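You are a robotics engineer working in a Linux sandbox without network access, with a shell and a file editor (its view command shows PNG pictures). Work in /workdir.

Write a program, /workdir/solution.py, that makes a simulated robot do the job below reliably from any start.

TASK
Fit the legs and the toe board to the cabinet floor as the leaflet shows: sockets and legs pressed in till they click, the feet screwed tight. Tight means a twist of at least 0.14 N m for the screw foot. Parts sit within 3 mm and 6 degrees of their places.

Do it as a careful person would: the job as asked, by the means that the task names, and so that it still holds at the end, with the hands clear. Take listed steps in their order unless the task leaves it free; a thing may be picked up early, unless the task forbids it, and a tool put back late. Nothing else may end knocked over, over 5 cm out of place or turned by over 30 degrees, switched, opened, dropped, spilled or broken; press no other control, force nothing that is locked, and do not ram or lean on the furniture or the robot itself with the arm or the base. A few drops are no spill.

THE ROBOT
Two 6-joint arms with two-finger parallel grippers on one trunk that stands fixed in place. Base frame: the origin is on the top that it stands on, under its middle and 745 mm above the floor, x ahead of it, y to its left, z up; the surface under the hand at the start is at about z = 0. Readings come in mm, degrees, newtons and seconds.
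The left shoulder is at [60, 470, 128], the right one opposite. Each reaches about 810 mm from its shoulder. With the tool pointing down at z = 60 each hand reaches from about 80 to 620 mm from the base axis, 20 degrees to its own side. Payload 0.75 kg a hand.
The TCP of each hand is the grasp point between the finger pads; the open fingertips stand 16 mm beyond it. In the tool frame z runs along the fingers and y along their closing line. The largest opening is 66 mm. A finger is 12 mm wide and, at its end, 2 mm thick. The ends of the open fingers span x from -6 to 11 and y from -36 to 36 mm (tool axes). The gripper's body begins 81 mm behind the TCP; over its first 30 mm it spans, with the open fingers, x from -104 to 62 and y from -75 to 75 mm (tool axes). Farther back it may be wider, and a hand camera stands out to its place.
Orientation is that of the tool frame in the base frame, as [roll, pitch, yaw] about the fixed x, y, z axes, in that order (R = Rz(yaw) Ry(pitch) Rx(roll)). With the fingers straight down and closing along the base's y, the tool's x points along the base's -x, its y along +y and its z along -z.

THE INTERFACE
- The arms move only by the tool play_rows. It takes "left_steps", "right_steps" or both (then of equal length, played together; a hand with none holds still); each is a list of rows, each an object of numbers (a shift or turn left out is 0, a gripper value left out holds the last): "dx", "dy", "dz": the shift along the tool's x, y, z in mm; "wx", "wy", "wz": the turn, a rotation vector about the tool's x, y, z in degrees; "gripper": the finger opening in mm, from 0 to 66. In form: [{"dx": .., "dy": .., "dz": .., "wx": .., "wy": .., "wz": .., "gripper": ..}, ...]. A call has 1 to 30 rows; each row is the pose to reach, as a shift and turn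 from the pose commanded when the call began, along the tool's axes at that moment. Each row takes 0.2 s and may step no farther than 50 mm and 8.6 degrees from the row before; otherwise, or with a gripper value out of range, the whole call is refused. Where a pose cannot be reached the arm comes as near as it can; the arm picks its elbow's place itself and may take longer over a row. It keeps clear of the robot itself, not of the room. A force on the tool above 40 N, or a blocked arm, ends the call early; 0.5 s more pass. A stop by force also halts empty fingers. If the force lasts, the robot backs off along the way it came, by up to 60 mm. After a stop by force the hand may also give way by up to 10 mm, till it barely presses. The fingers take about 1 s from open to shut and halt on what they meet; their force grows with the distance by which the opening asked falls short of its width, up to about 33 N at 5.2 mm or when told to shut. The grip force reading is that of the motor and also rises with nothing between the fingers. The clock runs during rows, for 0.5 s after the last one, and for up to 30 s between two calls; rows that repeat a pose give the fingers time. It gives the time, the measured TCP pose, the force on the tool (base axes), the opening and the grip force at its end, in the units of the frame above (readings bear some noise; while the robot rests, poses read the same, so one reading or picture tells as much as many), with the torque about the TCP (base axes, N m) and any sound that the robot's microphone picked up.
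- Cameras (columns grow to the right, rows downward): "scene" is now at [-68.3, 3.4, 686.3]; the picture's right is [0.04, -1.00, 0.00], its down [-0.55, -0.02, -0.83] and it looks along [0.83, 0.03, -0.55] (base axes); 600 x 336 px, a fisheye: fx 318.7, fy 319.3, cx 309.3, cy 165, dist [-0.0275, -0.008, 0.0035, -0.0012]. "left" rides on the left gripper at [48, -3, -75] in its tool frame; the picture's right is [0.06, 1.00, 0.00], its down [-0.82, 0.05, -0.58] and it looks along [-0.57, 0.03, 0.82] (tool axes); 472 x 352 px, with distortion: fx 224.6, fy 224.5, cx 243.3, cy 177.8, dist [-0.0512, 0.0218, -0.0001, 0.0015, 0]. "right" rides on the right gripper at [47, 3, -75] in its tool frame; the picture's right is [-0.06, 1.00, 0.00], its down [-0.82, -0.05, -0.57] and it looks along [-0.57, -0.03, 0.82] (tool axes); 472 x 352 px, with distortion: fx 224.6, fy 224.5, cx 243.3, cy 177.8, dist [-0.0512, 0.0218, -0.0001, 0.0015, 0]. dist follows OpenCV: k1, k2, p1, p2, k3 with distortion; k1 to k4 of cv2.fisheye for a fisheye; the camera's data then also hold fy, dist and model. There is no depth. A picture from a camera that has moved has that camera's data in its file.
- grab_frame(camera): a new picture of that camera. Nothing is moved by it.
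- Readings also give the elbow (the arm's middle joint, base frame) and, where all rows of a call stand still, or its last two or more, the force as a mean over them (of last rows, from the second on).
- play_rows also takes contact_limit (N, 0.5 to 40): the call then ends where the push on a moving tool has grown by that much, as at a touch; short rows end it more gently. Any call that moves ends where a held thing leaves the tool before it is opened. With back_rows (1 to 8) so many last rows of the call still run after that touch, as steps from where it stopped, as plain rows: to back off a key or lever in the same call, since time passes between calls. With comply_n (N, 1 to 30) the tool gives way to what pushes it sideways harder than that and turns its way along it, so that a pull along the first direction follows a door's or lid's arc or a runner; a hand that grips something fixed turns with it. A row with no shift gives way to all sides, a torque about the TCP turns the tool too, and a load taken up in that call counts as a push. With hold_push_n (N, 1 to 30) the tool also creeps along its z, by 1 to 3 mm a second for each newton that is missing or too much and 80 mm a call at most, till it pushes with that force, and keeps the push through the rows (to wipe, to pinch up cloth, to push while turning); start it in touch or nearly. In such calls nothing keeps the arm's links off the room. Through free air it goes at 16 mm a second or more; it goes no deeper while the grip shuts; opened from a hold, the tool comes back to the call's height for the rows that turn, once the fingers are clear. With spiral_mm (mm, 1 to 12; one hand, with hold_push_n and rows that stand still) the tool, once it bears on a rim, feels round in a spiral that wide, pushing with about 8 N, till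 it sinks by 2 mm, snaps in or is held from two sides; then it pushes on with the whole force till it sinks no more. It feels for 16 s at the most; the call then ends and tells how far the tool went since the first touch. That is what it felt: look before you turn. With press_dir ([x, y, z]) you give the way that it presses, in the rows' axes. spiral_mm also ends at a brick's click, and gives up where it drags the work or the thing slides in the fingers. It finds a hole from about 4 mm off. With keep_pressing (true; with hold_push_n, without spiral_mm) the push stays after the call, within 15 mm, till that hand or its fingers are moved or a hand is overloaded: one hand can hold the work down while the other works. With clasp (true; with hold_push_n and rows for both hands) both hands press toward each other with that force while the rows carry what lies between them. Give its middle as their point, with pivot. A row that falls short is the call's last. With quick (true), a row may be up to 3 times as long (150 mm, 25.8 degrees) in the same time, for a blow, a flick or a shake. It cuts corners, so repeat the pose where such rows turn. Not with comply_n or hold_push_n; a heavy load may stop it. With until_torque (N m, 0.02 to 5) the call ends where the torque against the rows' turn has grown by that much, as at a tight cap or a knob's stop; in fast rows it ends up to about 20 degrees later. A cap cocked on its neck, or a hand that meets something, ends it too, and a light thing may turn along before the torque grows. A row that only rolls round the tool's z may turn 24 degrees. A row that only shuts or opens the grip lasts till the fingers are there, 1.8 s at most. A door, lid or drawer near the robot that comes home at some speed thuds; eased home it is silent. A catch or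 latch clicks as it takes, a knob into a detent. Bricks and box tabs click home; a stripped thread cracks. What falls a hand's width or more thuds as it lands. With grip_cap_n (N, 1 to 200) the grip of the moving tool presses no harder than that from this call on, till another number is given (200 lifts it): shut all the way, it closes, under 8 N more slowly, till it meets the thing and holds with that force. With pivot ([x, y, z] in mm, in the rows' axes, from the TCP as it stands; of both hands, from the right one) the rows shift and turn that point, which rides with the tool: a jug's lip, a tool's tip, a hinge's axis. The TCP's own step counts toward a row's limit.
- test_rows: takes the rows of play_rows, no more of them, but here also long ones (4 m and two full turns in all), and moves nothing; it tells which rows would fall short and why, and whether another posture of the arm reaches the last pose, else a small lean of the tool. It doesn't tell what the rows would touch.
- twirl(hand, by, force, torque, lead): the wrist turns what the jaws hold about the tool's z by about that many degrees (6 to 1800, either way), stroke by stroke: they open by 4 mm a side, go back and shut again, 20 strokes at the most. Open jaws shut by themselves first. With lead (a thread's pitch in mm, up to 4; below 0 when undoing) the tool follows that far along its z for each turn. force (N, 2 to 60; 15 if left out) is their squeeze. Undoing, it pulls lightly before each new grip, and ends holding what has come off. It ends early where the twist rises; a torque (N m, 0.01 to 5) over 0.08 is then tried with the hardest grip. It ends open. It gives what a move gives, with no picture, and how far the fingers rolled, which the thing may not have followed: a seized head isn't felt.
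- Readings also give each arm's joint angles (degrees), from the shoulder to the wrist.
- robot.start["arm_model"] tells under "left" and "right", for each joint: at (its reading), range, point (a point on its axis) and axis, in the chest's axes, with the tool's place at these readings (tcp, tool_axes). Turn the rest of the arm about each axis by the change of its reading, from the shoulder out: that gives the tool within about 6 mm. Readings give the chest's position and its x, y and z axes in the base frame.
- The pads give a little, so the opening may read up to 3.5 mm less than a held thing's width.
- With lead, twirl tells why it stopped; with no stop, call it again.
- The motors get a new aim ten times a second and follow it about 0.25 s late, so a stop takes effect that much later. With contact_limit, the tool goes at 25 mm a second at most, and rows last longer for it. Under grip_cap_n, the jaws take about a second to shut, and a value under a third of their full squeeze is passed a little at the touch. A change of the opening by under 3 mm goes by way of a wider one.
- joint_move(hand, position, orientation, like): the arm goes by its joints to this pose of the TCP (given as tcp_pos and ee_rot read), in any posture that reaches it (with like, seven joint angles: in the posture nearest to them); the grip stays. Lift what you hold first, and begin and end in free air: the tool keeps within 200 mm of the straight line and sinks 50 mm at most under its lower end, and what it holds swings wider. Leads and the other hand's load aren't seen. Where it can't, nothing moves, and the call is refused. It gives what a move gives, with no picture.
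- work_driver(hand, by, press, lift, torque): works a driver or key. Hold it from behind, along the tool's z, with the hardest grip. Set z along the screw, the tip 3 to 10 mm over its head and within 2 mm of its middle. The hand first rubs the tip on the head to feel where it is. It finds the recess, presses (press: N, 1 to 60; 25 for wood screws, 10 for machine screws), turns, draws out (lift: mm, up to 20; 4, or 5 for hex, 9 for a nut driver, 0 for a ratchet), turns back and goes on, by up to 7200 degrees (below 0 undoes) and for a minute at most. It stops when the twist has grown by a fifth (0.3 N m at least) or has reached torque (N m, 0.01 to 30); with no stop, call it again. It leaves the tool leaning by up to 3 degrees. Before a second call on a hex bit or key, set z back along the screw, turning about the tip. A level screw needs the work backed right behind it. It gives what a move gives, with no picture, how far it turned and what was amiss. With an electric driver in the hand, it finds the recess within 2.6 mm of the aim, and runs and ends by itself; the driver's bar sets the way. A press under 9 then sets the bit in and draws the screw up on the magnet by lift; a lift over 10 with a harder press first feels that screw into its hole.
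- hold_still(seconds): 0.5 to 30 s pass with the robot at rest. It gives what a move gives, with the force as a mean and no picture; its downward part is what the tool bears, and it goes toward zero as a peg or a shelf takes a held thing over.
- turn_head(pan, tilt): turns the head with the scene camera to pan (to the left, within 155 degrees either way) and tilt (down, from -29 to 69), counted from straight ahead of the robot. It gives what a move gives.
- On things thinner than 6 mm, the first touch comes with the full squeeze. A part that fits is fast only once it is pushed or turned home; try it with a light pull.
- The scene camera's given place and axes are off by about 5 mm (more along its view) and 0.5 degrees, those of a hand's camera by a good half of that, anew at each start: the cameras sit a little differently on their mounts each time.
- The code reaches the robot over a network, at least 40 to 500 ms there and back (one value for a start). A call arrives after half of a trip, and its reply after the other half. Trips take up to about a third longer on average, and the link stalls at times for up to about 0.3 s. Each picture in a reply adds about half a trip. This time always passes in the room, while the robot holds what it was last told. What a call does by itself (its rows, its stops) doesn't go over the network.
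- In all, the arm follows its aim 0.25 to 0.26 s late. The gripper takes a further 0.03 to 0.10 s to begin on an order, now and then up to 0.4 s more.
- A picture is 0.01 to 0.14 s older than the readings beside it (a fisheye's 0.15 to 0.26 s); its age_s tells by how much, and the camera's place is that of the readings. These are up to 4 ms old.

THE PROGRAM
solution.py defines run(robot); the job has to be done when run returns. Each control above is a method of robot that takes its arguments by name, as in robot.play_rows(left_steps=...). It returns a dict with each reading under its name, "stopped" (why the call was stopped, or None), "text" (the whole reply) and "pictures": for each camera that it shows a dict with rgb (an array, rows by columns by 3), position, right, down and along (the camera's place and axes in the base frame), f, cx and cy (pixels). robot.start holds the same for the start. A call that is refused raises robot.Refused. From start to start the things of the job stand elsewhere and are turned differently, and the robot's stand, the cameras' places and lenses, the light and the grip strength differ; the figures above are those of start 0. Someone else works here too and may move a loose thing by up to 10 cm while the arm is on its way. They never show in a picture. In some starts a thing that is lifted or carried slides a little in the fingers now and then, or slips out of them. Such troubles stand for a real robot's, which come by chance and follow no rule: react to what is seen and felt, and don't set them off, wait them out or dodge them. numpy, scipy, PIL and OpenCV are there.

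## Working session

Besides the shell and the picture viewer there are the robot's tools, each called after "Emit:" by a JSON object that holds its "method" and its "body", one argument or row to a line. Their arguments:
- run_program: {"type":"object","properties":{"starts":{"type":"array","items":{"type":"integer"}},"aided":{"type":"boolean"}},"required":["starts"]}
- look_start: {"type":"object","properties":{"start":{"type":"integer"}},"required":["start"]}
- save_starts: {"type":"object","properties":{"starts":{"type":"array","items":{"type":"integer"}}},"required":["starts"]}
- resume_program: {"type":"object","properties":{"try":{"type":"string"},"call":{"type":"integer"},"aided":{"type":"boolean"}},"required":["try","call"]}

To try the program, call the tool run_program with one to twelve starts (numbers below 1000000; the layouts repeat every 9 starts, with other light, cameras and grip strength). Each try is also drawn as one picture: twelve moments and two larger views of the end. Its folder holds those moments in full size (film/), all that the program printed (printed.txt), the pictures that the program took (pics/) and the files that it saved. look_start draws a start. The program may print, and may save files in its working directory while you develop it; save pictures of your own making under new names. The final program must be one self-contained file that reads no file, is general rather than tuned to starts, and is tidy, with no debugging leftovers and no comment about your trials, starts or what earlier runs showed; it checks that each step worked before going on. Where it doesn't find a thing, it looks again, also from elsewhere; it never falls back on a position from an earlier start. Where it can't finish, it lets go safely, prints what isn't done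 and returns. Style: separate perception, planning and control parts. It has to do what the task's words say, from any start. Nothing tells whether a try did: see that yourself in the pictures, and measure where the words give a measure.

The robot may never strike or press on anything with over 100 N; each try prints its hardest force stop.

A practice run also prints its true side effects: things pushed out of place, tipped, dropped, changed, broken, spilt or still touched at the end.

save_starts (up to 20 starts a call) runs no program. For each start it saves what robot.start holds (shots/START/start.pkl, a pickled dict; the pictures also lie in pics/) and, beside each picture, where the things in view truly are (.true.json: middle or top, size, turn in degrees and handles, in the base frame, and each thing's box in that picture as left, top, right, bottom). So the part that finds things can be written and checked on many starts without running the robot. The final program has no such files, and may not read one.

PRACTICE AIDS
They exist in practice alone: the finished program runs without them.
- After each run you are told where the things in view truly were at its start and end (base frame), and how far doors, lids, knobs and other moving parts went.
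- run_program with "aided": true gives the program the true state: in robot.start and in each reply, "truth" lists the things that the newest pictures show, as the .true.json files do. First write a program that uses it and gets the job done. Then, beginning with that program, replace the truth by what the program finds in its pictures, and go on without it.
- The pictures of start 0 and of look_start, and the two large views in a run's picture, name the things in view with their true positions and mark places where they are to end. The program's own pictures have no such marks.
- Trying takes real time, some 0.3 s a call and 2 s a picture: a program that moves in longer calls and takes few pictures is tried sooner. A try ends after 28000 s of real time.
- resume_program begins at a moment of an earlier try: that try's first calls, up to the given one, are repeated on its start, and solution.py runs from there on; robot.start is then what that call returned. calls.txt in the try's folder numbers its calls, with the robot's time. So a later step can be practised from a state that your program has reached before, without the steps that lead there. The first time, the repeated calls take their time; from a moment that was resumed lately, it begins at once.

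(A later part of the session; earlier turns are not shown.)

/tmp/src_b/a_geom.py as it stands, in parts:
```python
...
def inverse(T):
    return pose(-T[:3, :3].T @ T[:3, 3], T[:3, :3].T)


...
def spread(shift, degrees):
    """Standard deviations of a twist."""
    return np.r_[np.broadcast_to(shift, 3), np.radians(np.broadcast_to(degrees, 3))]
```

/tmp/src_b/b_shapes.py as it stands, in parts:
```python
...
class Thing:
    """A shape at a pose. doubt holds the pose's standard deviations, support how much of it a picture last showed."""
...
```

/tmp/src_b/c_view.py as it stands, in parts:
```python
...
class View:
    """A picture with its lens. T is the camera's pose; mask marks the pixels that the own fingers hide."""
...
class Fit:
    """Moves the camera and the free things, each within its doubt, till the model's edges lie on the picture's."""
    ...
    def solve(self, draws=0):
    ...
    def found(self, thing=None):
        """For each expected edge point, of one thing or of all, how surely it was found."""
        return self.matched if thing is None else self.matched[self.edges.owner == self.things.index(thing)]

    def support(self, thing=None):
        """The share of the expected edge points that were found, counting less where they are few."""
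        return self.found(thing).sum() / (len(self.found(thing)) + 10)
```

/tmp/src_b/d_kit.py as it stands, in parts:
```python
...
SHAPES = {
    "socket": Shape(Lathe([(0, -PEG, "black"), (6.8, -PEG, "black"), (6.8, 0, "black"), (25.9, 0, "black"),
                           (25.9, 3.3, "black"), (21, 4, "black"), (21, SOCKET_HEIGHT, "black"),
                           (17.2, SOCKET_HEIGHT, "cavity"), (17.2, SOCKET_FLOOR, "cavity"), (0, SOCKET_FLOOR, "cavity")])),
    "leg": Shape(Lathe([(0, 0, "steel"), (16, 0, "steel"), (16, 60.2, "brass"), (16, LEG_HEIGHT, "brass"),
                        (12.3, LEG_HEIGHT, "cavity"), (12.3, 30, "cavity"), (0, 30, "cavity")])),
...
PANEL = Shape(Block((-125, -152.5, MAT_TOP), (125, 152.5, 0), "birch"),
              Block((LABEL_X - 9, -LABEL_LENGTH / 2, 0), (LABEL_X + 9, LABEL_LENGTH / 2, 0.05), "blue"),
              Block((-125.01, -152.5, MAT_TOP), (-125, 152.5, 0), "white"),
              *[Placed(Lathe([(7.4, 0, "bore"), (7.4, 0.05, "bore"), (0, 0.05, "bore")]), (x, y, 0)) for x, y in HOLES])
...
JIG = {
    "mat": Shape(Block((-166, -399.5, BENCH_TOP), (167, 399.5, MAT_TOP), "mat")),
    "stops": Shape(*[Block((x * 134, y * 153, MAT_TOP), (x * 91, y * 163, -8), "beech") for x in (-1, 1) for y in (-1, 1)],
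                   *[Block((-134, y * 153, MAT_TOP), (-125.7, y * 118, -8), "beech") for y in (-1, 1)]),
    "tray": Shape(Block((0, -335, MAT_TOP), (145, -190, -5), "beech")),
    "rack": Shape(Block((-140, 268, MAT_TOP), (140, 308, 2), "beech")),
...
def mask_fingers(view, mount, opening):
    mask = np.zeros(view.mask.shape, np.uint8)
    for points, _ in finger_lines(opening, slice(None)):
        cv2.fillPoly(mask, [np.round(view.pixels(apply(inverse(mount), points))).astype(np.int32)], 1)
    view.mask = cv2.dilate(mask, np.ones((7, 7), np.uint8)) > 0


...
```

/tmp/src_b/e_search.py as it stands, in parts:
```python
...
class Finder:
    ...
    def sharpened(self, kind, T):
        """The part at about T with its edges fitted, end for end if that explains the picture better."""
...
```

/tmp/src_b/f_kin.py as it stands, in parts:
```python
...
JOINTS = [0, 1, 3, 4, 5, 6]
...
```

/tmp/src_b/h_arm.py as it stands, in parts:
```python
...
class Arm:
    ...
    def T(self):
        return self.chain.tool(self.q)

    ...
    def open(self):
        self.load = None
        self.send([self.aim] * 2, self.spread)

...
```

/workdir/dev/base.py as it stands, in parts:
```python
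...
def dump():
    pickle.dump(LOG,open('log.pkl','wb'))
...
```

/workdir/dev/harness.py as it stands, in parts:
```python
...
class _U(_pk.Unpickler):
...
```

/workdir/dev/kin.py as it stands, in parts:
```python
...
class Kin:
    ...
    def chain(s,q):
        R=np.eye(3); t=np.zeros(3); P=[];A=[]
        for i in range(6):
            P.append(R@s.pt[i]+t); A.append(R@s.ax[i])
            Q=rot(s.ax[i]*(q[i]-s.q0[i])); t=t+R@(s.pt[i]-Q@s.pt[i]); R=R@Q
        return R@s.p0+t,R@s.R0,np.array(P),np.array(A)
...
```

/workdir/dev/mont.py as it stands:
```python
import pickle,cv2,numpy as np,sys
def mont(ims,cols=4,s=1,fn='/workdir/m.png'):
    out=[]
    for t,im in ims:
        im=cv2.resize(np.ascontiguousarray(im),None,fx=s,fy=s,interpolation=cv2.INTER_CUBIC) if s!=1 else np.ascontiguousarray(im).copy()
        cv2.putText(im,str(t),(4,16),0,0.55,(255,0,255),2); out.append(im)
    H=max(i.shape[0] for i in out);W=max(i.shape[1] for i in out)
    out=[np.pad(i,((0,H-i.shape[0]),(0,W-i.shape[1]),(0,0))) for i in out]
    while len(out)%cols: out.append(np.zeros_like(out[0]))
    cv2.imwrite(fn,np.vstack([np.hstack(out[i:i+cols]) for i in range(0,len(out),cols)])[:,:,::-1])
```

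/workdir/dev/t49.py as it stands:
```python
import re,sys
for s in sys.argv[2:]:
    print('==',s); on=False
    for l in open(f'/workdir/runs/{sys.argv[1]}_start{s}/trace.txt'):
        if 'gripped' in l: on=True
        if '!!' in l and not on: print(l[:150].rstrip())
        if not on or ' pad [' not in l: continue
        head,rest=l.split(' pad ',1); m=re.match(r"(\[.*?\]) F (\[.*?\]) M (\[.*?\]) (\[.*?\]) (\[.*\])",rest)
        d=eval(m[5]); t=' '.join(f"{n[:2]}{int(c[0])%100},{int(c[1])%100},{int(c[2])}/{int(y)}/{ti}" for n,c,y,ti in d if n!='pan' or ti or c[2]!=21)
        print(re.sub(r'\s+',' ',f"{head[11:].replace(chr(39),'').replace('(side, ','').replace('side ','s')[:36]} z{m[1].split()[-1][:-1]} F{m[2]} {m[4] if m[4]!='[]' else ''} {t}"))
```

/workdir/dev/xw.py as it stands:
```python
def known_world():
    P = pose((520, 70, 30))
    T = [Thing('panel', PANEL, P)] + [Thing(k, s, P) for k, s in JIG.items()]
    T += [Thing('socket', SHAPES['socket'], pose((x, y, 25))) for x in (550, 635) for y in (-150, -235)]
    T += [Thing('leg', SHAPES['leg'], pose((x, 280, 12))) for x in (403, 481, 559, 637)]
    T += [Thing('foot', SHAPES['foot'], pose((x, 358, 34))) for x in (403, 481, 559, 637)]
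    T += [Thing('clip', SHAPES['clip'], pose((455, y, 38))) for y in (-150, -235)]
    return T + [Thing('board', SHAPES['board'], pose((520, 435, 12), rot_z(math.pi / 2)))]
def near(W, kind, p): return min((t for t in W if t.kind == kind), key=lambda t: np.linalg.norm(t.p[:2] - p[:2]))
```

```bash
cd /workdir; cat src/d_kit.py; python3 dev/t49.py 018 477 | tail -40; ls runs | tail -30
```

```text
# ======================================================================================
# Perception: the shapes of the kit, of its jig and of the fingers
# ======================================================================================

SOCKET_HEIGHT, SOCKET_FLOOR, PEG = 26.0, 4.0, 11.0
LEG_HEIGHT, HEAD, STEM = 67.5, 14.2, 19.0
RING, CHANNEL_X, CHANNEL_FLOOR, CHANNEL_LIP, CHANNEL_DROP = 12.0, -44.0, -23.0, 6.0, 26.0
BOARD_LENGTH, BOARD_HEIGHT, PANEL_THICKNESS = 301.5, 80.0, 18.0

# The origin of a part lies on its axis, in the face that it rests on once it is fitted.
SHAPES = {
    "socket": Shape(Lathe([(0, -PEG, "black"), (6.8, -PEG, "black"), (6.8, 0, "black"), (25.9, 0, "black"),
                           (25.9, 3.3, "black"), (21, 4, "black"), (21, SOCKET_HEIGHT, "black"),
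                           (17.2, SOCKET_HEIGHT, "cavity"), (17.2, SOCKET_FLOOR, "cavity"), (0, SOCKET_FLOOR, "cavity")])),
    "leg": Shape(Lathe([(0, 0, "steel"), (16, 0, "steel"), (16, 60.2, "brass"), (16, LEG_HEIGHT, "brass"),
                        (12.3, LEG_HEIGHT, "cavity"), (12.3, 30, "cavity"), (0, 30, "cavity")])),
    "foot": Shape(Lathe([(0, -STEM, "black"), (10.5, -STEM, "black"), (10.5, 0, "black"), (23.6, 0, "black"),
                         (23.6, 11.5, "black"), (22.2, 13.8, "black"), (16, HEAD, "pad"), (0, HEAD, "pad")])),
    "clip": Shape(Lathe([(16.7, 0, "white"), (21.5, 0, "white"), (21.5, RING, "white"), (16.7, RING, "white"),
                         (16.7, 0, "white")]),
                  Block((-34, -8, 0), (-19, 8, RING), "white"),
                  Block((-37.5, -15, -CHANNEL_DROP), (-34, 15, RING), "white"),
                  Block((-53.1, -15, -CHANNEL_DROP), (-50.6, 15, CHANNEL_LIP), "white"),
                  Block((-50.6, -15, -CHANNEL_DROP), (-37.5, 15, CHANNEL_FLOOR), "white")),
    "board": Shape(Block((-6, -BOARD_LENGTH / 2, 0), (6, BOARD_LENGTH / 2, BOARD_HEIGHT), "white")),
    "easel": Shape(Block((-96, -210, 0), (96, 210, 2), "card"),
                   Placed(Block((-2, -210, 4), (2, 210, 305), "white"), (96, 0, 0), rot([0, -0.514, 0]))),
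}

# The panel's origin is the middle of its top; its -x side bears the blue label.
HOLES = [(-45.0, 105.0), (-45.0, -105.0), (85.0, 105.0), (85.0, -105.0)]
LABEL_X, LABEL_LENGTH = -111.0, 200.0
MAT_TOP, BENCH_TOP = -PANEL_THICKNESS, -30.0
PANEL = Shape(Block((-125, -152.5, MAT_TOP), (125, 152.5, 0), "birch"),
              Block((LABEL_X - 9, -LABEL_LENGTH / 2, 0), (LABEL_X + 9, LABEL_LENGTH / 2, 0.05), "blue"),
              Block((-125.01, -152.5, MAT_TOP), (-125, 152.5, 0), "white"),
              *[Placed(Lathe([(7.4, 0, "bore"), (7.4, 0.05, "bore"), (0, 0.05, "bore")]), (x, y, 0)) for x, y in HOLES])
POST = Lathe([(19.5, MAT_TOP, "beech"), (19.5, 8, "beech"), (15.5, 8, "beech"), (15.5, 13, "beech"), (0, 13, "beech")])
JIG = {
    "mat": Shape(Block((-166, -399.5, BENCH_TOP), (167, 399.5, MAT_TOP), "mat")),
    "stops": Shape(*[Block((x * 134, y * 153, MAT_TOP), (x * 91, y * 163, -8), "beech") for x in (-1, 1) for y in (-1, 1)],
                   *[Block((-134, y * 153, MAT_TOP), (-125.7, y * 118, -8), "beech") for y in (-1, 1)]),
    "tray": Shape(Block((0, -335, MAT_TOP), (145, -190, -5), "beech")),
    "rack": Shape(Block((-140, 268, MAT_TOP), (140, 308, 2), "beech")),
    "posts": Shape(Placed(POST, (-65, -220, 0)), Placed(POST, (-65, -305, 0))),
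    "holders": Shape(*[Block((x * 122, 365 + y * 6.5, MAT_TOP), (x * 98, 365 + y * 16, -4), "beech")
                       for x in (-1, 1) for y in (-1, 1)]),
    "backdrop": Shape(Block((-450, -650, BENCH_TOP - 20), (210, 530, BENCH_TOP), "bench")),
}

# One finger as the hand camera sees it, in tool axes with y counted from the pad. Its first four sides are true edges.
FINGER = np.array([(-19.8, 5.15, -34.4), (-1.5, 0, 16), (8.4, 0, 16), (8.4, 2.1, 16), (16, 18.3, -21.4), (22, 22, -34),
                   (26, 30, -40), (26, 70, -40), (-40, 70, -70), (-32, 7, -70)])


def finger_lines(opening, sides, count=12):
    """Points along the first sides of both fingers' outlines, in tool axes, and the sides' directions."""
    ends = FINGER + [0, opening / 2, 0]
    runs = (np.roll(ends, -1, 0) - ends)[sides]
    points = ends[sides, None] + (np.arange(count)[:, None] + 0.5) / count * runs[:, None]
    runs = np.broadcast_to(unit(runs)[:, None], points.shape)
    return [(points.reshape(-1, 3) * [1, y, 1], runs.reshape(-1, 3) * [y, 1, y]) for y in (1, -1)]


def mask_fingers(view, mount, opening):
    mask = np.zeros(view.mask.shape, np.uint8)
    for points, _ in finger_lines(opening, slice(None)):
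        cv2.fillPoly(mask, [np.round(view.pixels(apply(inverse(mount), points))).astype(np.int32)], 1)
    view.mask = cv2.dilate(mask, np.ones((7, 7), np.uint8)) > 0


def fit_mount(views, mount):
    """The hand camera's pose on the tool, from the fingers' edges in (view, opening) pairs."""
    prior, state = np.diag(spread(3.0, 0.3) ** -2), np.zeros(6)
    for reach in (24, 16, 10, 6, 3, 2):
        rows, misses, offsets = [], [], np.arange(-reach, reach + 0.1, 0.25)
        for view, opening in views:
            points, runs = map(np.vstack, zip(*finger_lines(opening, [0, 1, 3])))
            def project(p, twist=state):
                return view.pixels(apply(inverse(nudged(mount, twist)), p))
            uv = project(points)
            along = unit(project(points + 0.05 * runs) - uv)
            normal = np.c_[along[:, 1], -along[:, 0]]
            inner, outer = (view.sample(uv + (offsets[:, None, None] + d) * normal).mean(-1) for d in (-1, 1))
            rise = (outer - inner) * (inner < 130)
            good = (rise.max(0) > 14) & (rise.argmax(0) % (len(offsets) - 1) > 0)
            rows.append(np.stack([((project(points, state + d) - uv) * normal).sum(1) / 1e-4 for d in 1e-4 * np.eye(6)], 1)[good])
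            misses.append(offsets[rise.argmax(0)][good])
        J, miss, change = np.vstack(rows), np.concatenate(misses), np.zeros(6)
        for scale in (reach, reach / 2, reach / 4, reach / 4):
            weight = 0.5 / (1 + ((miss - J @ change) / scale) ** 2) ** 2
            change = np.linalg.solve(J.T @ (J * weight[:, None]) + prior, J.T @ (weight * miss) - prior @ state)
        state = state + change
    return nudged(mount, state)
== 477
gripped right [36. 47.01] z112.1 F[-1.8 -0.6 3.7] le74,64,68/-72/0 fo74,64,102/-102/0 so74,64,38/-9/0
pull 3 z112.2 F[ 0.6 1.2 -4.8] le74,64,68/-72/0 fo74,64,102/-102/0 so74,64,38/-9/0
pull 5 z112.2 F[-3.9 -3.8 -9.9] le74,64,68/-72/0 fo74,64,102/-102/0 so74,64,38/-9/0
pull 7 z112.7 F[-0.1 0.3 -6.9] le74,64,69/-72/0 fo74,64,103/-102/0 so74,64,38/-9/0
pull 9 z113.3 F[ -2.7 -2.2 -10. ] le75,64,70/-72/0 fo75,64,103/-102/0 so75,64,39/-9/0 pa20,69,22/90/0
pull 12 z114.8 F[ 0. 1.3 -9.5] le75,65,71/-72/0 fo75,65,105/-102/0 so75,64,40/-9/0 pa20,69,23/90/1
pull 16 z119.2 F[ -0.2 0. -12.6] le76,66,75/-72/1 fo77,67,109/-102/1 so76,66,45/-9/1 pa21,70,25/90/1
relaxed z119.6 F[ 0. 1. -3.2] le76,67,75/-72/1 fo76,67,109/-102/1 so76,66,45/-9/1 pa21,71,25/90/2
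s(0, -1), 20) 4 z112.1 F[ 4.3 7.3 17.9] le75,65,68/-73/0 fo74,65,102/-103/0 so75,65,37/-10/0
s(0, -1), 20) 7 z111.9 F[ 3.3 5. 15.8] le74,65,68/-73/1 fo74,64,102/-103/1 so75,65,37/-10/1
s(0, -1), 20) 10 z111.9 F[ 6. 9.8 17. ] le74,64,68/-73/1 fo74,64,102/-103/1 so75,65,38/-10/1
s(0, -1), 20) 13 z111.8 F[ 3.9 8.2 18.6] le74,64,68/-73/1 fo74,64,102/-103/1 so74,65,38/-10/1
s(0, -1), 20) 16 z111.8 F[ 8.2 13.1 19.9] le74,64,68/-73/1 fo74,63,102/-103/1 so74,64,38/-10/1
s(0, -1), 20) 20 z110.6 F[ 1.7 6.9 18.3] ['pop'] le74,63,68/-74/2 fo73,61,101/-104/2 so74,64,38/-10/1
relaxed z111.7 F[-0.7 -0.6 -0.3] ['pop'] le74,63,69/-74/2 fo73,62,102/-104/3 so74,64,38/-10/0
press only 8 z110.7 F[-3.9 -4.7 9.6] le75,64,68/-73/1 fo75,63,102/-104/1 so74,64,38/-10/0
press only 26 z109.7 F[ 2.2 3.5 29.2] le74,64,68/-74/1 fo74,64,101/-104/1 so74,65,37/-10/0
lift 2 z F[-0.9 -0.2 -4.7] le75,65,70/-74/1 fo74,64,104/-104/1 so74,65,37/-10/0
pressed 26 z109.3 F[ 0.2 -0.6 26.4] le74,64,68/-74/1 fo74,64,101/-105/1 so74,65,37/-10/0
lift 4 z112.9 F[-2.1 -0.7 -5.4] le75,65,72/-75/0 fo75,65,105/-105/1 so74,65,37/-10/0
pressed 26 z108.6 F[ 0. -1.2 25.7] le74,64,68/-75/1 fo74,64,101/-105/1 so74,65,37/-10/0
lift 7 z114.4 F[-0.1 0.3 -5.9] le75,65,74/-75/1 fo75,65,107/-106/1 so74,65,37/-10/0
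pressed 26 z107.6 F[-0.7 -1.5 25.2] le74,64,68/-76/1 fo74,63,101/-106/1 so74,65,37/-10/0
lift 11 z F[ 1.6 1.3 -6.7] le75,65,76/-76/1 fo75,65,110/-106/1 so74,65,37/-10/0
pressed 26 z107.6 F[ 5.1 4.9 28. ] le74,64,68/-76/1 fo74,64,101/-106/1 so74,65,37/-10/0
lift 16 z120.2 F[ 0.7 1.3 -6. ] le74,65,81/-76/0 fo75,64,114/-106/0 so74,65,37/-10/0
pressed 26 z107.2 F[ 5. 5.1 28.1] le74,64,68/-76/0 fo74,64,101/-106/0 so74,65,37/-10/0
after reclick z107.8 F[ 4.6 4.3 -0.6] le74,64,68/-76/0 fo74,64,102/-106/0 so74,65,37/-10/0
end z148.2 F[ 1.1 0.9 -4.9] le74,64,68/-76/0 fo74,64,102/-106/0 so74,65,37/-10/0
016_start167
016_start177
016_start188
016_start190
016_start205
016_start99
017_start276
017_start287
017_start291
017_start302
017_start306
017_start316
017_start326
017_start337
017_start349
017_start357
017_start368
017_start369
018_start405
018_start415
018_start425
018_start435
018_start441
018_start451
018_start461
018_start471
018_start477
018_start487
018_start497
018_start507
```

```bash
cd /workdir; cat src/f_kin.py; cat src/a_geom.py | head -100
```

```text
# ======================================================================================
# Planning: an arm's kinematics, as read and as the hand camera shows them to be
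# ======================================================================================

JOINTS = [0, 1, 3, 4, 5, 6]
LEVER = np.array([1, 1, 1, 200, 200, 200.0])  # weighs turns against shifts


def dot(a, b):
    return (a * b).sum(-1)


def mix(a, b, angle):
    return a * np.cos(angle)[..., None] + b * np.sin(angle)[..., None]


class Chain:
    """Waist, shoulder, elbow and a ball wrist. Joint angles and poses may come in arrays.

    errors holds the joints' offsets, a twist of the tool and a twist of the shoulder; cov is their covariance.
    """

    FIRST_DOUBT = np.r_[np.radians([1.5, 0.7, 0.7, 3.5, 3.5, 3.5]), spread(3.5, 1.0), spread(8, 0.6)]
    DRIFT = np.r_[np.zeros(6), spread(0.2, 0.12), spread(0.5, 0.0)]

    def __init__(self, start, hand):
        model = start["arm_model"][hand]
        shoulder, elbow, wrist = np.array(model["point"])[[1, 3, 5]]
        self.shoulder = shoulder + start["chest position"]
        self.upper, self.fore, self.reach = np.linalg.norm([elbow - shoulder, wrist - elbow, model["tcp"] - wrist], axis=1)
        self.bend = math.radians(model["at"][3]) - math.acos(unit(elbow - shoulder) @ unit(wrist - elbow))
        self.errors, self.cov = np.zeros(18), np.diag(self.FIRST_DOUBT ** 2)

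    def links(self, q):
        """The tool's pose as the robot reads it, and each joint's point and axis."""
        waist, lift, fold, twist, pitch, roll = np.moveaxis(q, -1, 0)
        out, side = mix(AHEAD, LEFT, -waist), mix(LEFT, AHEAD, waist)
        fore, under = mix(UP, out, lift + fold), mix(out, -UP, lift + fold)
        elbow = self.shoulder + self.upper * mix(UP, out, lift + self.bend)
        wrist = elbow + self.fore * fore
        hinge = mix(side, under, twist)
        z = mix(fore, mix(under, -side, twist), pitch)
        y = mix(hinge, np.cross(hinge, z), roll)
        T = np.zeros(z.shape[:-1] + (4, 4))
        T[..., :3, :], T[..., 3, 3] = np.stack([np.cross(y, z), y, z, wrist + self.reach * z], -1), 1
        points = np.broadcast_arrays(self.shoulder, self.shoulder, elbow, wrist, wrist, wrist)
        return T, np.stack(points, -2), np.stack(np.broadcast_arrays(-UP, side, side, -fore, hinge, -z), -2)

    def jacobian(self, q):
        T, points, axes = self.links(q)
        return T, np.vstack([np.cross(axes, T[:3, 3] - points).T, axes.T])

    def ends(self):
        base = nudged(pose(self.shoulder), self.errors[12:]) @ pose(-self.shoulder)
        return base, nudged(np.eye(4), self.errors[6:12])

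    def tool(self, q):
        """Where the tool truly is at the joint readings q."""
        base, tip = self.ends()
        return base @ self.links(q + self.errors[:6])[0] @ tip

    def solve(self, T):
        """The joint readings, elbow up, at which the tool truly is at T; NaN where it is out of reach."""
        base, tip = self.ends()
        T = inverse(base) @ T @ inverse(tip)
        y, z = T[..., :3, 1], T[..., :3, 2]
        wrist = T[..., :3, 3] - self.reach * z - self.shoulder
        span, waist = np.linalg.norm(wrist, axis=-1), -np.arctan2(wrist[..., 1], wrist[..., 0])
        with np.errstate(invalid="ignore"):
            fold = self.bend + np.arccos((span ** 2 - self.upper ** 2 - self.fore ** 2) / (2 * self.upper * self.fore))
            rise = np.arccos((span ** 2 + self.upper ** 2 - self.fore ** 2) / (2 * self.upper * span))
        lift = np.arccos(wrist[..., 2] / span) - rise - self.bend
        out, side = mix(AHEAD, LEFT, -waist), mix(LEFT, AHEAD, waist)
        fore, under = mix(UP, out, lift + fold), mix(out, -UP, lift + fold)
        twist, pitch = np.arctan2(-dot(z, side), dot(z, under)), np.arccos(np.clip(dot(z, fore), -1, 1))
        hinge = mix(side, under, twist)
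        roll = np.arctan2(dot(y, np.cross(hinge, z)), dot(y, hinge))
        return np.stack([waist, lift, fold, twist, pitch, roll], -1) - self.errors[:6]

    def skeleton(self, q):
        """True places of the shoulder, the upper arm's knee, the elbow and the wrist."""
        q = q + self.errors[:6]
        points = self.links(q)[1][..., :4, :].copy()
        points[..., 1, :] += self.upper * math.cos(self.bend) * mix(UP, mix(AHEAD, LEFT, -q[..., 0]), q[..., 1])
        return apply(self.ends()[0], points)

    def slopes(self, q):
        T, J = self.jacobian(q + self.errors[:6])
        base = np.eye(6)
        base[:3, 3:] = np.cross(np.eye(3), T[:3, 3] - self.shoulder).T
        return np.hstack([J, np.kron(np.eye(2), T[:3, :3]), base])

    def tool_cov(self, q):
        H = self.slopes(q)
        return H @ self.cov @ H.T

    def drift(self, distance):
        self.cov += np.diag(self.DRIFT ** 2) * np.clip(distance / 150, 0.1, 1.0)

    def learn(self, q, T, cov):
        """Takes in a fitted tool pose with its covariance; the fit began from tool(q) and tool_cov(q)."""
        before = self.tool_cov(q)
        gain = self.cov @ self.slopes(q).T @ np.linalg.inv(before)
        for _ in range(3):
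            self.errors += gain @ gap(T, self.tool(q))
        self.cov -= gain @ (before - cov) @ gain.T

    def weight_torques(self, q):
        """About what gravity asks of each joint, in N m."""
        T, points, axes = self.links(q)
        elbow, wrist = points[2], points[4]
        middles = np.array([(self.shoulder + elbow) / 2, (2 * elbow + wrist) / 3, (elbow + 5 * wrist) / 6, T[:3, 3] - 115 * T[:3, 2]])
        masses = np.array([0.58, 0.36, 0.29, 0.65]) * (np.array([2, 3, 4, 6]) > np.arange(6)[:, None])
        arms = (masses[..., None] * (middles - points[:, None])).sum(1)
        return dot(np.cross(arms, -9.81e-3 * UP), axes)


import contextlib
import itertools
import math
import typing

import cv2
import numpy as np
from scipy.spatial.transform import Rotation

# ======================================================================================
# Geometry (mm and radians unless a name says degrees; poses are 4 x 4 matrices)
# ======================================================================================

AHEAD, LEFT, UP = np.eye(3)


class Trouble(Exception):
    """A step did not go as planned."""


def unit(v):
    v = np.asarray(v, float)
    return v / np.maximum(np.linalg.norm(v, axis=-1, keepdims=True), 1e-12)


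def rot(v):
    return cv2.Rodrigues(np.asarray(v, float).reshape(3))[0]


def rot_log(R):
    return Rotation.from_matrix(R).as_rotvec()


def rot_z(angle):
    return rot([0, 0, angle])


def pose(p=(0, 0, 0), R=None):
    T = np.eye(4)
    T[:3, 3] = p
    if R is not None:
        T[:3, :3] = R
    return T


def inverse(T):
    return pose(-T[:3, :3].T @ T[:3, 3], T[:3, :3].T)


def apply(T, points):
    return np.asarray(points, float) @ T[:3, :3].T + T[:3, 3]


def shifted(T, shift):
    return pose(T[:3, 3] + shift, T[:3, :3])


def turned(T, R, about):
    """The pose T turned by R about a point."""
    return pose(about + R @ (T[:3, 3] - about), R @ T[:3, :3])


def nudged(T, twist):
    """The pose T shifted by twist[:3] and turned about its own origin by twist[3:]."""
    return pose(T[:3, 3] + twist[:3], rot(twist[3:]) @ T[:3, :3])


def gap(A, B):
    """The twist that takes B to A."""
    return np.r_[A[:3, 3] - B[:3, 3], rot_log(A[:3, :3] @ B[:3, :3].T)]


def yaw_of(T):
    return math.atan2(T[1, 0], T[0, 0])


def lean_of(T):
    return math.acos(min(1.0, T[2, 2]))


def wrap(angle, period=2 * math.pi):
    return (angle + period / 2) % period - period / 2


def swing(a, b):
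    """The shortest turn that takes direction a to direction b."""
    axis = np.cross(unit(a), unit(b))
    return rot(unit(axis) * math.atan2(np.linalg.norm(axis), unit(a) @ unit(b)))


def spread(shift, degrees):
    """Standard deviations of a twist."""
    return np.r_[np.broadcast_to(shift, 3), np.radians(np.broadcast_to(degrees, 3))]
```

```bash
cd /workdir; sed -n 75,229p src/c_view.py
```

```text
        local, tangents, owner = [np.zeros((0, 3))], [np.zeros((0, 3))], [np.zeros(0, int)]
        for number, thing in enumerate(things):
            if thing.kind != "backdrop" and (wanted is None or thing in wanted):
                own_eye = apply(inverse(thing.T), eye)
                for solid in thing.shape.solids:
                    p, t = solid.edges(own_eye, step)
                    local.append(p), tangents.append(t), owner.append(np.full(len(p), number))
        self.things = things
        self.local, self.tangent, self.owner = np.vstack(local), np.vstack(tangents), np.concatenate(owner)
        self.contrast = np.zeros((len(self.owner), 3))
        self.keep(view.shows(view.project(self.points())))
        if len(self.owner):
            offset = self.points() - eye
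            self.keep(cast(things, eye, unit(offset))[0] > np.linalg.norm(offset, axis=1) - 0.7)
        if len(self.owner):
            uv, normal = self.in_picture(view)
            sides = []
            for side in (1.2, -1.2):
                _, colour, index = cast(things, eye, view.rays(uv + side * normal))
                sides.append(np.where(index[:, None] < 0, np.nan, colour))
            dark = np.fmin(sides[0].max(1), sides[1].max(1)) < 60
            room = np.where(dark[:, None], 130.0, np.fmin(*sides))
            self.contrast = np.nan_to_num(np.where(np.isnan(sides[0]), room, sides[0])
                                          - np.where(np.isnan(sides[1]), room, sides[1])) @ VIVID
            self.keep(np.linalg.norm(self.contrast, axis=1) > 35)

    def keep(self, chosen):
        self.local, self.tangent = self.local[chosen], self.tangent[chosen]
        self.owner, self.contrast = self.owner[chosen], self.contrast[chosen]

    def points(self, local=None):
        poses = np.array([thing.T for thing in self.things])[self.owner]
        return np.einsum("nij,nj->ni", poses[:, :3, :3], self.local if local is None else local) + poses[:, :3, 3]

    def in_picture(self, view):
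        """The points' pixels, and unit normals to the edges there."""
        uv = view.project(self.points())
        along = unit(view.project(self.points(self.local + 0.05 * self.tangent)) - uv)
        return uv, np.c_[-along[:, 1], along[:, 0]]

    def strength(self, view, uv, normal, chosen=slice(None)):
        """How well the picture's change of colour at uv (... x points x 2) agrees with the expected one, 0 to 1."""
        change = (view.sample(uv + normal) - view.sample(uv - normal)) @ VIVID
        size = np.linalg.norm(self.contrast[chosen], axis=1)
        agree = np.maximum((change * self.contrast[chosen]).sum(-1) / size, 0)
        agree *= (agree / (np.linalg.norm(change, axis=-1) + 1e-6)) ** 2
        return agree / (agree + 8 + 0.15 * size) * view.shows(uv, 1)

    def seek(self, view, reach):
        """For each point the offset along its normal to the likeliest edge within reach, and a weight for it."""
        uv, normal = self.in_picture(view)
        offsets = np.arange(-reach - 1, reach + 1.01, 0.5)
        s = self.strength(view, uv + offsets[:, None, None] * normal, normal)
        peak = (s[1:-1] >= s[:-2]) & (s[1:-1] > s[2:]) & (s[:-2] > 0) & (s[2:] > 0)
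        best = (peak * s[1:-1] * np.exp(-0.5 * (offsets[1:-1, None] / (0.8 * reach + 0.5)) ** 2)).argmax(0)
        n = np.arange(len(uv))
        before, top, after = s[best, n], s[best + 1, n], s[best + 2, n]
        fine = 0.25 * (before - after) / np.minimum(before - 2 * top + after, -1e-6)
        weight = peak[best, n] * np.clip((top - 0.15) / 0.35, 0, 1)
        return uv, normal, offsets[best + 1] + np.clip(fine, -0.5, 0.5), weight


class Fit:
    """Moves the camera and the free things, each within its doubt, till the model's edges lie on the picture's."""

    PIXEL_NOISE = 1.6

    def __init__(self, view, things, camera_cov=None, free=(), wanted=None, pivot=None):
        self.view, self.things, self.free, self.wanted = view, things, list(free), wanted
        self.pivot = view.T[:3, 3].copy() if pivot is None else pivot
        self.rig = inverse(pose(self.pivot)) @ view.T
        self.priors = [pose(self.pivot)] + [thing.T for thing in self.free]
        self.cov = np.diag(np.concatenate([np.zeros(6)] + [thing.doubt ** 2 for thing in self.free]) + 1e-12)
        if camera_cov is not None:
            self.cov[:6, :6] += camera_cov
        self.prior_info = np.linalg.inv(self.cov)
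        self.info = np.zeros_like(self.cov)
        self.state = np.zeros(len(self.cov))
        self.edges, self.matched = None, None

    def put(self, state):
        self.state = state
        self.view.T = nudged(self.priors[0], state[:6]) @ self.rig
        for k, thing in enumerate(self.free, 1):
            thing.T = nudged(self.priors[k], state[6 * k:6 * k + 6])

    def slopes(self, uv, normal):
        """How far each edge point moves along its normal for a change of each unknown."""
        points = self.edges.points()
        push = np.stack([((self.view.project(points + 0.02 * axis) - uv) * normal).sum(1) / 0.02 for axis in np.eye(3)], 1)
        J = np.zeros((len(uv), len(self.state)))
        J[:, :6] = -np.c_[push, np.cross(points - self.pivot - self.state[:3], push)]
        for k, thing in enumerate(self.free, 1):
            own = self.edges.owner == self.things.index(thing)
            J[own, 6 * k:6 * k + 6] = np.c_[push[own], np.cross(points[own] - thing.p, push[own])]
        return J

    def refine(self, reaches):
        for reach in reaches:
            uv, normal, offset, weight = self.edges.seek(self.view, reach)
            J, change, scale = self.slopes(uv, normal), np.zeros(len(self.state)), 0.45 + 0.22 * reach
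            for scale in (2.5 * scale, 1.5 * scale, scale, scale):
                w = weight / (1 + ((offset - J @ change) / scale) ** 2) ** 2 / max(self.PIXEL_NOISE, 1.5 * scale) ** 2
                self.info = J.T @ (J * w[:, None])
                change = np.linalg.solve(self.info + self.prior_info, J.T @ (w * offset) - self.prior_info @ self.state)
            self.matched = weight * (np.abs(offset - J @ change) < 1.1)
            self.put(self.state + change)

    def scout(self, count):
        """The best of many states drawn within the doubts, best first."""
        uv, normal = self.edges.in_picture(self.view)
        chosen = np.linspace(0, len(uv) - 1, min(len(uv), 220)).astype(int)
        J = self.slopes(uv, normal)[chosen]
        offsets = np.arange(-60.0, 61.0)
        table = self.edges.strength(self.view, uv[chosen] + offsets[:, None, None] * normal[chosen], normal[chosen], chosen)
        table = cv2.GaussianBlur(cv2.dilate(table.astype(np.float32), np.ones((3, 1))), (1, 0), sigmaX=1, sigmaY=1.5)
        random, root = np.random.default_rng(0), np.linalg.cholesky(self.cov)
        draws = random.normal(size=(count, len(root))) * random.uniform(0.3, 1.3, (count, 1))
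        for width in (0.35, 0.2, 0.1, 0.05):
            moves = np.clip(draws @ root.T @ J.T + 60.5, 0, 120).astype(int)
            score = table[moves, np.arange(len(chosen))].mean(1) - 0.002 * (draws ** 2).sum(1)
            best = draws[np.argsort(-score)[:count // 25]]
            draws = np.repeat(best, 25, 0) + random.normal(size=(25 * len(best), len(root))) * width
        picks = [best[0]]
        for draw in best[1:]:
            if len(picks) < 3 and all(np.abs(J @ root @ (draw - pick)).mean() > 2 for pick in picks):
                picks.append(draw)
        return [self.state + root @ pick for pick in picks]

    def solve(self, draws=0):
        self.edges = Edges(self.view, self.things, self.wanted)
        self.matched = np.zeros(len(self.edges.owner))
        if len(self.matched) < 8:
            return self
        first, results = self.edges, []
        for start in [self.state] + (self.scout(draws) if draws else []):
            self.put(start)
            self.edges = first
            self.refine((6, 4, 3))
            results.append((self.matched.mean() - 0.002 * self.state @ self.prior_info @ self.state, self.state))
        self.put(max(results, key=lambda result: result[0])[1])
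        self.edges = Edges(self.view, self.things, self.wanted)
        self.matched = np.zeros(len(self.edges.owner))
        if len(self.matched) >= 8:
            self.refine((3, 2, 1.5))
            self.cov = np.linalg.inv(self.info + self.prior_info)
        return self

    def found(self, thing=None):
        """For each expected edge point, of one thing or of all, how surely it was found."""
        return self.matched if thing is None else self.matched[self.edges.owner == self.things.index(thing)]

    def support(self, thing=None):
        """The share of the expected edge points that were found, counting less where they are few."""
        return self.found(thing).sum() / (len(self.found(thing)) + 10)
```

```bash
cd /workdir; cat dev/t35.py; cat dev/lib.py; for r in runs/016_* runs/017_*; do echo $r $(tail -1 $r/printed.txt) $(grep -c 'look>' $r/trace.txt); done; sed -n 1,74p src/c_view.py
```

```text
exec(open('lib.py').read())
def state_view(run,n):
    log=pickle.load(open(f'/workdir/runs/{run}/log.pkl','rb'))
    r=[e for e in log if e[0]==n]; pic=[e for e in r if e[1]=='grab_frame'][0][3]; st=[e for e in r if e[1]=='state'][0][3]
    v=View(pic['pictures'][st['hand']]); v.T=st['cam']; mask_fingers(v,st['mount'],st['opening'])
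    W=[Thing(k,{**SHAPES,**JIG,'panel':PANEL}[k],T) for k,T in st['W']]
    return v,W,st,pic
if __name__=='__main__' and len(sys.argv)>1:
  ims=[]
  for n in (197,198,213):
    v,W,st,pic=state_view('014_start0',n)
    clip=[t for t in W if t.kind=='clip' and t.p[2]>50][0]; T0=clip.T
    clip.doubt=spread(1,(1,1,8)); o=[]
    for a in range(-60,61,20):
        clip.T=T0; s=refit(v,W,clip,(math.radians(a),)); o.append((a,round(s,2),round(math.degrees(yaw_of(clip.T)))))
    print(n,o)
    clip.T=T0; refit(v,W,clip,np.radians(np.arange(0,360,20)))
    ims.append((str(n),draw(v,Fit(v,W,wanted=[clip]).solve())))
  mont(ims,3,0.7)
import sys,pickle,time,glob
sys.path.insert(0,'/workdir/dev')
for f in sorted(glob.glob('/workdir/src/*.py'))+['/workdir/dev/harness.py','/workdir/dev/xw.py']:
    exec(compile(open(f).read(),f,'exec'))
from mont import mont
def toolT(r,h): return pose(r[h+'_tcp_pos'],Rotation.from_euler('xyz',r[h+'_ee_rot'],degrees=True).as_matrix())
runs/016_start112 cpu 65 time 623.9 calls 332
runs/016_start123 cpu 47 time 620.3 calls 338
runs/016_start127 cpu 21 time 323.8 calls 181
runs/016_start137 cpu 24 time 408.6 calls 217
runs/016_start151 cpu 24 time 370.2 calls 173
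runs/016_start156 cpu 84 time 623.2 calls 295
runs/016_start167 cpu 27 time 364.6 calls 191
runs/016_start177 cpu 16 time 620.8 calls 277
runs/016_start188 cpu 14 time 621.2 calls 283
runs/016_start190 cpu 19 time 450.6 calls 236
runs/016_start205 cpu 19 time 368.0 calls 194
runs/016_start99 cpu 27 time 497.5 calls 301
runs/017_start276 cpu 121 time 617.5 calls 303 52
runs/017_start287 cpu 47 time 1389.1 calls 748 85
runs/017_start291 cpu 70 time 885.8 calls 449 84
runs/017_start302 cpu 50 time 1757.0 calls 903 91
runs/017_start306 cpu 26 time 400.7 calls 198 30
runs/017_start316 cpu 26 time 406.0 calls 238 42
runs/017_start326 cpu 171 time 1506.7 calls 704 196
runs/017_start337 cpu 151 time 438.7 calls 187 25
runs/017_start349 cpu 35 time 398.4 calls 195 33
runs/017_start357 cpu 214 time 1502.1 calls 552 155
runs/017_start368 cpu 135 time 815.3 calls 390 61
runs/017_start369 cpu 43 time 352.1 calls 188 32
# ======================================================================================
# Perception: pictures, and fitting poses to the edges in them
# ======================================================================================

VIVID = 2.0 * np.eye(3) - 1.0 / 3  # counts hue double against brightness, which shade changes more


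class View:
    """A picture with its lens. T is the camera's pose; mask marks the pixels that the own fingers hide."""

    def __init__(self, picture):
        self.rgb = cv2.GaussianBlur(np.asarray(picture["rgb"], np.float32), (0, 0), 0.6)
        self.height, self.width = self.rgb.shape[:2]
        self.K = np.array([[picture["f"], 0, picture["cx"] - 0.5], [0, picture["fy"], picture["cy"] - 0.5], [0, 0, 1.0]])
        self.dist = np.array(picture["dist"], float)
        self.fisheye = picture["model"] == "fisheye"
        axes = np.array([picture["right"], picture["down"], picture["along"]], float).T
        self.T = pose(picture["position"], Rotation.from_matrix(axes).as_matrix())
        self.mask = np.zeros((self.height, self.width), bool)

    def pixels(self, local):
        """Pixels of points given in the camera's frame; those behind it land outside the picture."""
        xy = local[..., :2] / np.maximum(local[..., 2:], 1e-3)
        r2, d = np.minimum((xy ** 2).sum(-1), 6.0), self.dist
        if self.fisheye:
            r = np.sqrt(r2) + 1e-9
            a = np.arctan(r)
            xy = xy * (a * (1 + d[0] * a ** 2 + d[1] * a ** 4 + d[2] * a ** 6 + d[3] * a ** 8) / r)[..., None]
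        else:
            x, y = np.clip(xy[..., 0], -3, 3), np.clip(xy[..., 1], -3, 3)
            skew = np.stack([2 * d[2] * x * y + d[3] * (r2 + 2 * x * x), d[2] * (r2 + 2 * y * y) + 2 * d[3] * x * y], -1)
            xy = xy * (1 + d[0] * r2 + d[1] * r2 ** 2 + d[4] * r2 ** 3)[..., None] + skew
        return np.clip(xy * np.diag(self.K)[:2] + self.K[:2, 2], -1e4, 1e4)

    def project(self, points):
        return self.pixels(apply(inverse(self.T), points))

    def rays(self, uv):
        undistort = cv2.fisheye.undistortPoints if self.fisheye else cv2.undistortPoints
        xy = undistort(np.asarray(uv, float).reshape(-1, 1, 2), self.K, self.dist).reshape(-1, 2)
        return unit(np.c_[xy, np.ones(len(xy))]) @ self.T[:3, :3].T

    def on_plane(self, uv, z):
        rays = self.rays(uv)
        return self.T[:3, 3] + rays * ((z - self.T[2, 3]) / rays[:, 2:])

    def shows(self, uv, margin=3):
        u, v = uv[..., 0], uv[..., 1]
        inside = (u >= margin) & (v >= margin) & (u <= self.width - 1 - margin) & (v <= self.height - 1 - margin)
        return inside & ~self.mask[np.where(inside, v + 0.5, 0).astype(int), np.where(inside, u + 0.5, 0).astype(int)]

    def hide(self, middles, radii):
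        """Masks what lies behind some balls."""
        mask = self.mask.astype(np.uint8)
        sizes = 1.15 * self.K[0, 0] * radii / np.maximum(np.linalg.norm(middles - self.T[:3, 3], axis=1), radii)
        for uv, size in zip(self.project(middles), sizes):
            cv2.circle(mask, tuple(uv.round().astype(int).tolist()), int(size + 3), 1, -1)
        self.mask = mask > 0

    def sample(self, uv):
        """Colours at an array of pixels of any shape."""
        flat = np.asarray(uv, np.float32).reshape(-1, 2)
        grid = np.resize(flat, (len(flat) // 1024 + 1, 1024, 2))
        colours = cv2.remap(self.rgb, grid[..., 0], grid[..., 1], cv2.INTER_LINEAR, borderMode=cv2.BORDER_REPLICATE)
        return colours.reshape(-1, 3)[:len(flat)].reshape(uv.shape[:-1] + (3,))


class Edges:
    """Points on the visible edges of things, with the change of colour that is expected across each."""

    SPACING = 4.5

    def __init__(self, view, things, wanted=None):
        eye, step = view.T[:3, 3], self.SPACING / view.K[0, 0]grep: runs/016_start112/trace.txt: No such file or directory
grep: runs/016_start123/trace.txt: No such file or directory
grep: runs/016_start127/trace.txt: No such file or directory
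grep: runs/016_start137/trace.txt: No such file or directory
grep: runs/016_start151/trace.txt: No such file or directory
grep: runs/016_start156/trace.txt: No such file or directory
grep: runs/016_start167/trace.txt: No such file or directory
grep: runs/016_start177/trace.txt: No such file or directory
grep: runs/016_start188/trace.txt: No such file or directory
grep: runs/016_start190/trace.txt: No such file or directory
grep: runs/016_start205/trace.txt: No such file or directory
grep: runs/016_start99/trace.txt: No such file or directory
```

```bash
cd /workdir/dev; export OMP_NUM_THREADS=1 OPENBLAS_NUM_THREADS=1; cat > t50.py <<'E'
exec(open('lib.py').read())
def extract(run):
    log=pickle.load(open(f'/workdir/runs/{run}/log.pkl','rb'))
    import glob
    sp=glob.glob('/workdir/shots/*/start.pkl')[0]
    st0=pickle.load(open(sp,'rb'))
    with open(sorted(glob.glob(f'/workdir/runs/{run}/state_*.pkl'))[0],'rb') as f:
        u=_U(f); u.robot=None; _,job=u.load()
    out=[]; pics={e[0]:e[3] for e in log if e[1]=='grab_frame'}
    last={}
    for e in log:
        if e[1]!='state':
            if 'left_joint angles' in e[3]: last=e[3]
            continue
        st=e[3]; pic=pics[e[0]]; h=st['hand']; arm=job.worker.arms[h]
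        v=View(pic['pictures'][h]); readT=v.T@inverse(arm.read_mount)
        q=arm.sharpened(arm.signs*np.radians(last[h+'_joint angles'])[JOINTS],readT)
        v.T=st['cam']; mask_fingers(v,st['mount'],st['opening'])
        W=[Thing(k,{**SHAPES,**JIG,'panel':PANEL}[k],T) for k,T in st['W']]
        wanted=[t for t in W if t.kind in JIG or t.kind=='panel']
        tool=v.T@inverse(st['mount'])
        fit=Fit(v,W,np.diag(spread(6,2.5)**2),(),wanted,tool[:3,3]).solve(1500)
        if len(fit.found())>40:
            out.append(dict(n=e[0],hand=h,q=q,cam=v.T.copy(),info=fit.info[:6,:6],sup=fit.support(),cnt=len(fit.found()),tool=st['tool'],mount=st['mount'],opening=st['opening'],F=last[h+'_wrist_force']))
    return dict(data=out,chains={h:a.chain.__dict__ for h,a in job.worker.arms.items()},mounts={h:a.mount for h,a in job.worker.arms.items()})
if __name__=='__main__':
  for run in sys.argv[1:]:
    t=time.time(); d=extract(run); pickle.dump(d,open(f'/tmp/kin_{run}.pkl','wb')); print(run,len(d['data']),round(time.time()-t))
E
(python3 t50.py 017_start287 017_start291 017_start357 &  python3 t50.py 017_start302 017_start326; wait)
```

```text
017_start302 91 7
017_start287 84 6
017_start291 82 6Traceback (most recent call last):
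  File "/workdir/dev/t50.py", line 28, in <module>
    t=time.time(); d=extract(run); pickle.dump(d,open(f'/tmp/kin_{run}.pkl','wb')); print(run,len(d['data']),round(time.time()-t))
                     ~~~~~~~^^^^^
  File "/workdir/dev/t50.py", line 7, in extract
    with open(sorted(glob.glob(f'/workdir/runs/{run}/state_*.pkl'))[0],'rb') as f:
              ~~~~~~~~~~~~~~~~~~~~~~~~~~~~~~~~~~~~~~~~~~~~~~~~~~~~~^^^
IndexError: list index out of range
Traceback (most recent call last):
  File "/workdir/dev/t50.py", line 28, in <module>
    t=time.time(); d=extract(run); pickle.dump(d,open(f'/tmp/kin_{run}.pkl','wb')); print(run,len(d['data']),round(time.time()-t))
                     ~~~~~~~^^^^^
  File "/workdir/dev/t50.py", line 7, in extract
    with open(sorted(glob.glob(f'/workdir/runs/{run}/state_*.pkl'))[0],'rb') as f:
              ~~~~~~~~~~~~~~~~~~~~~~~~~~~~~~~~~~~~~~~~~~~~~~~~~~~~~^^^
IndexError: list index out of range
```

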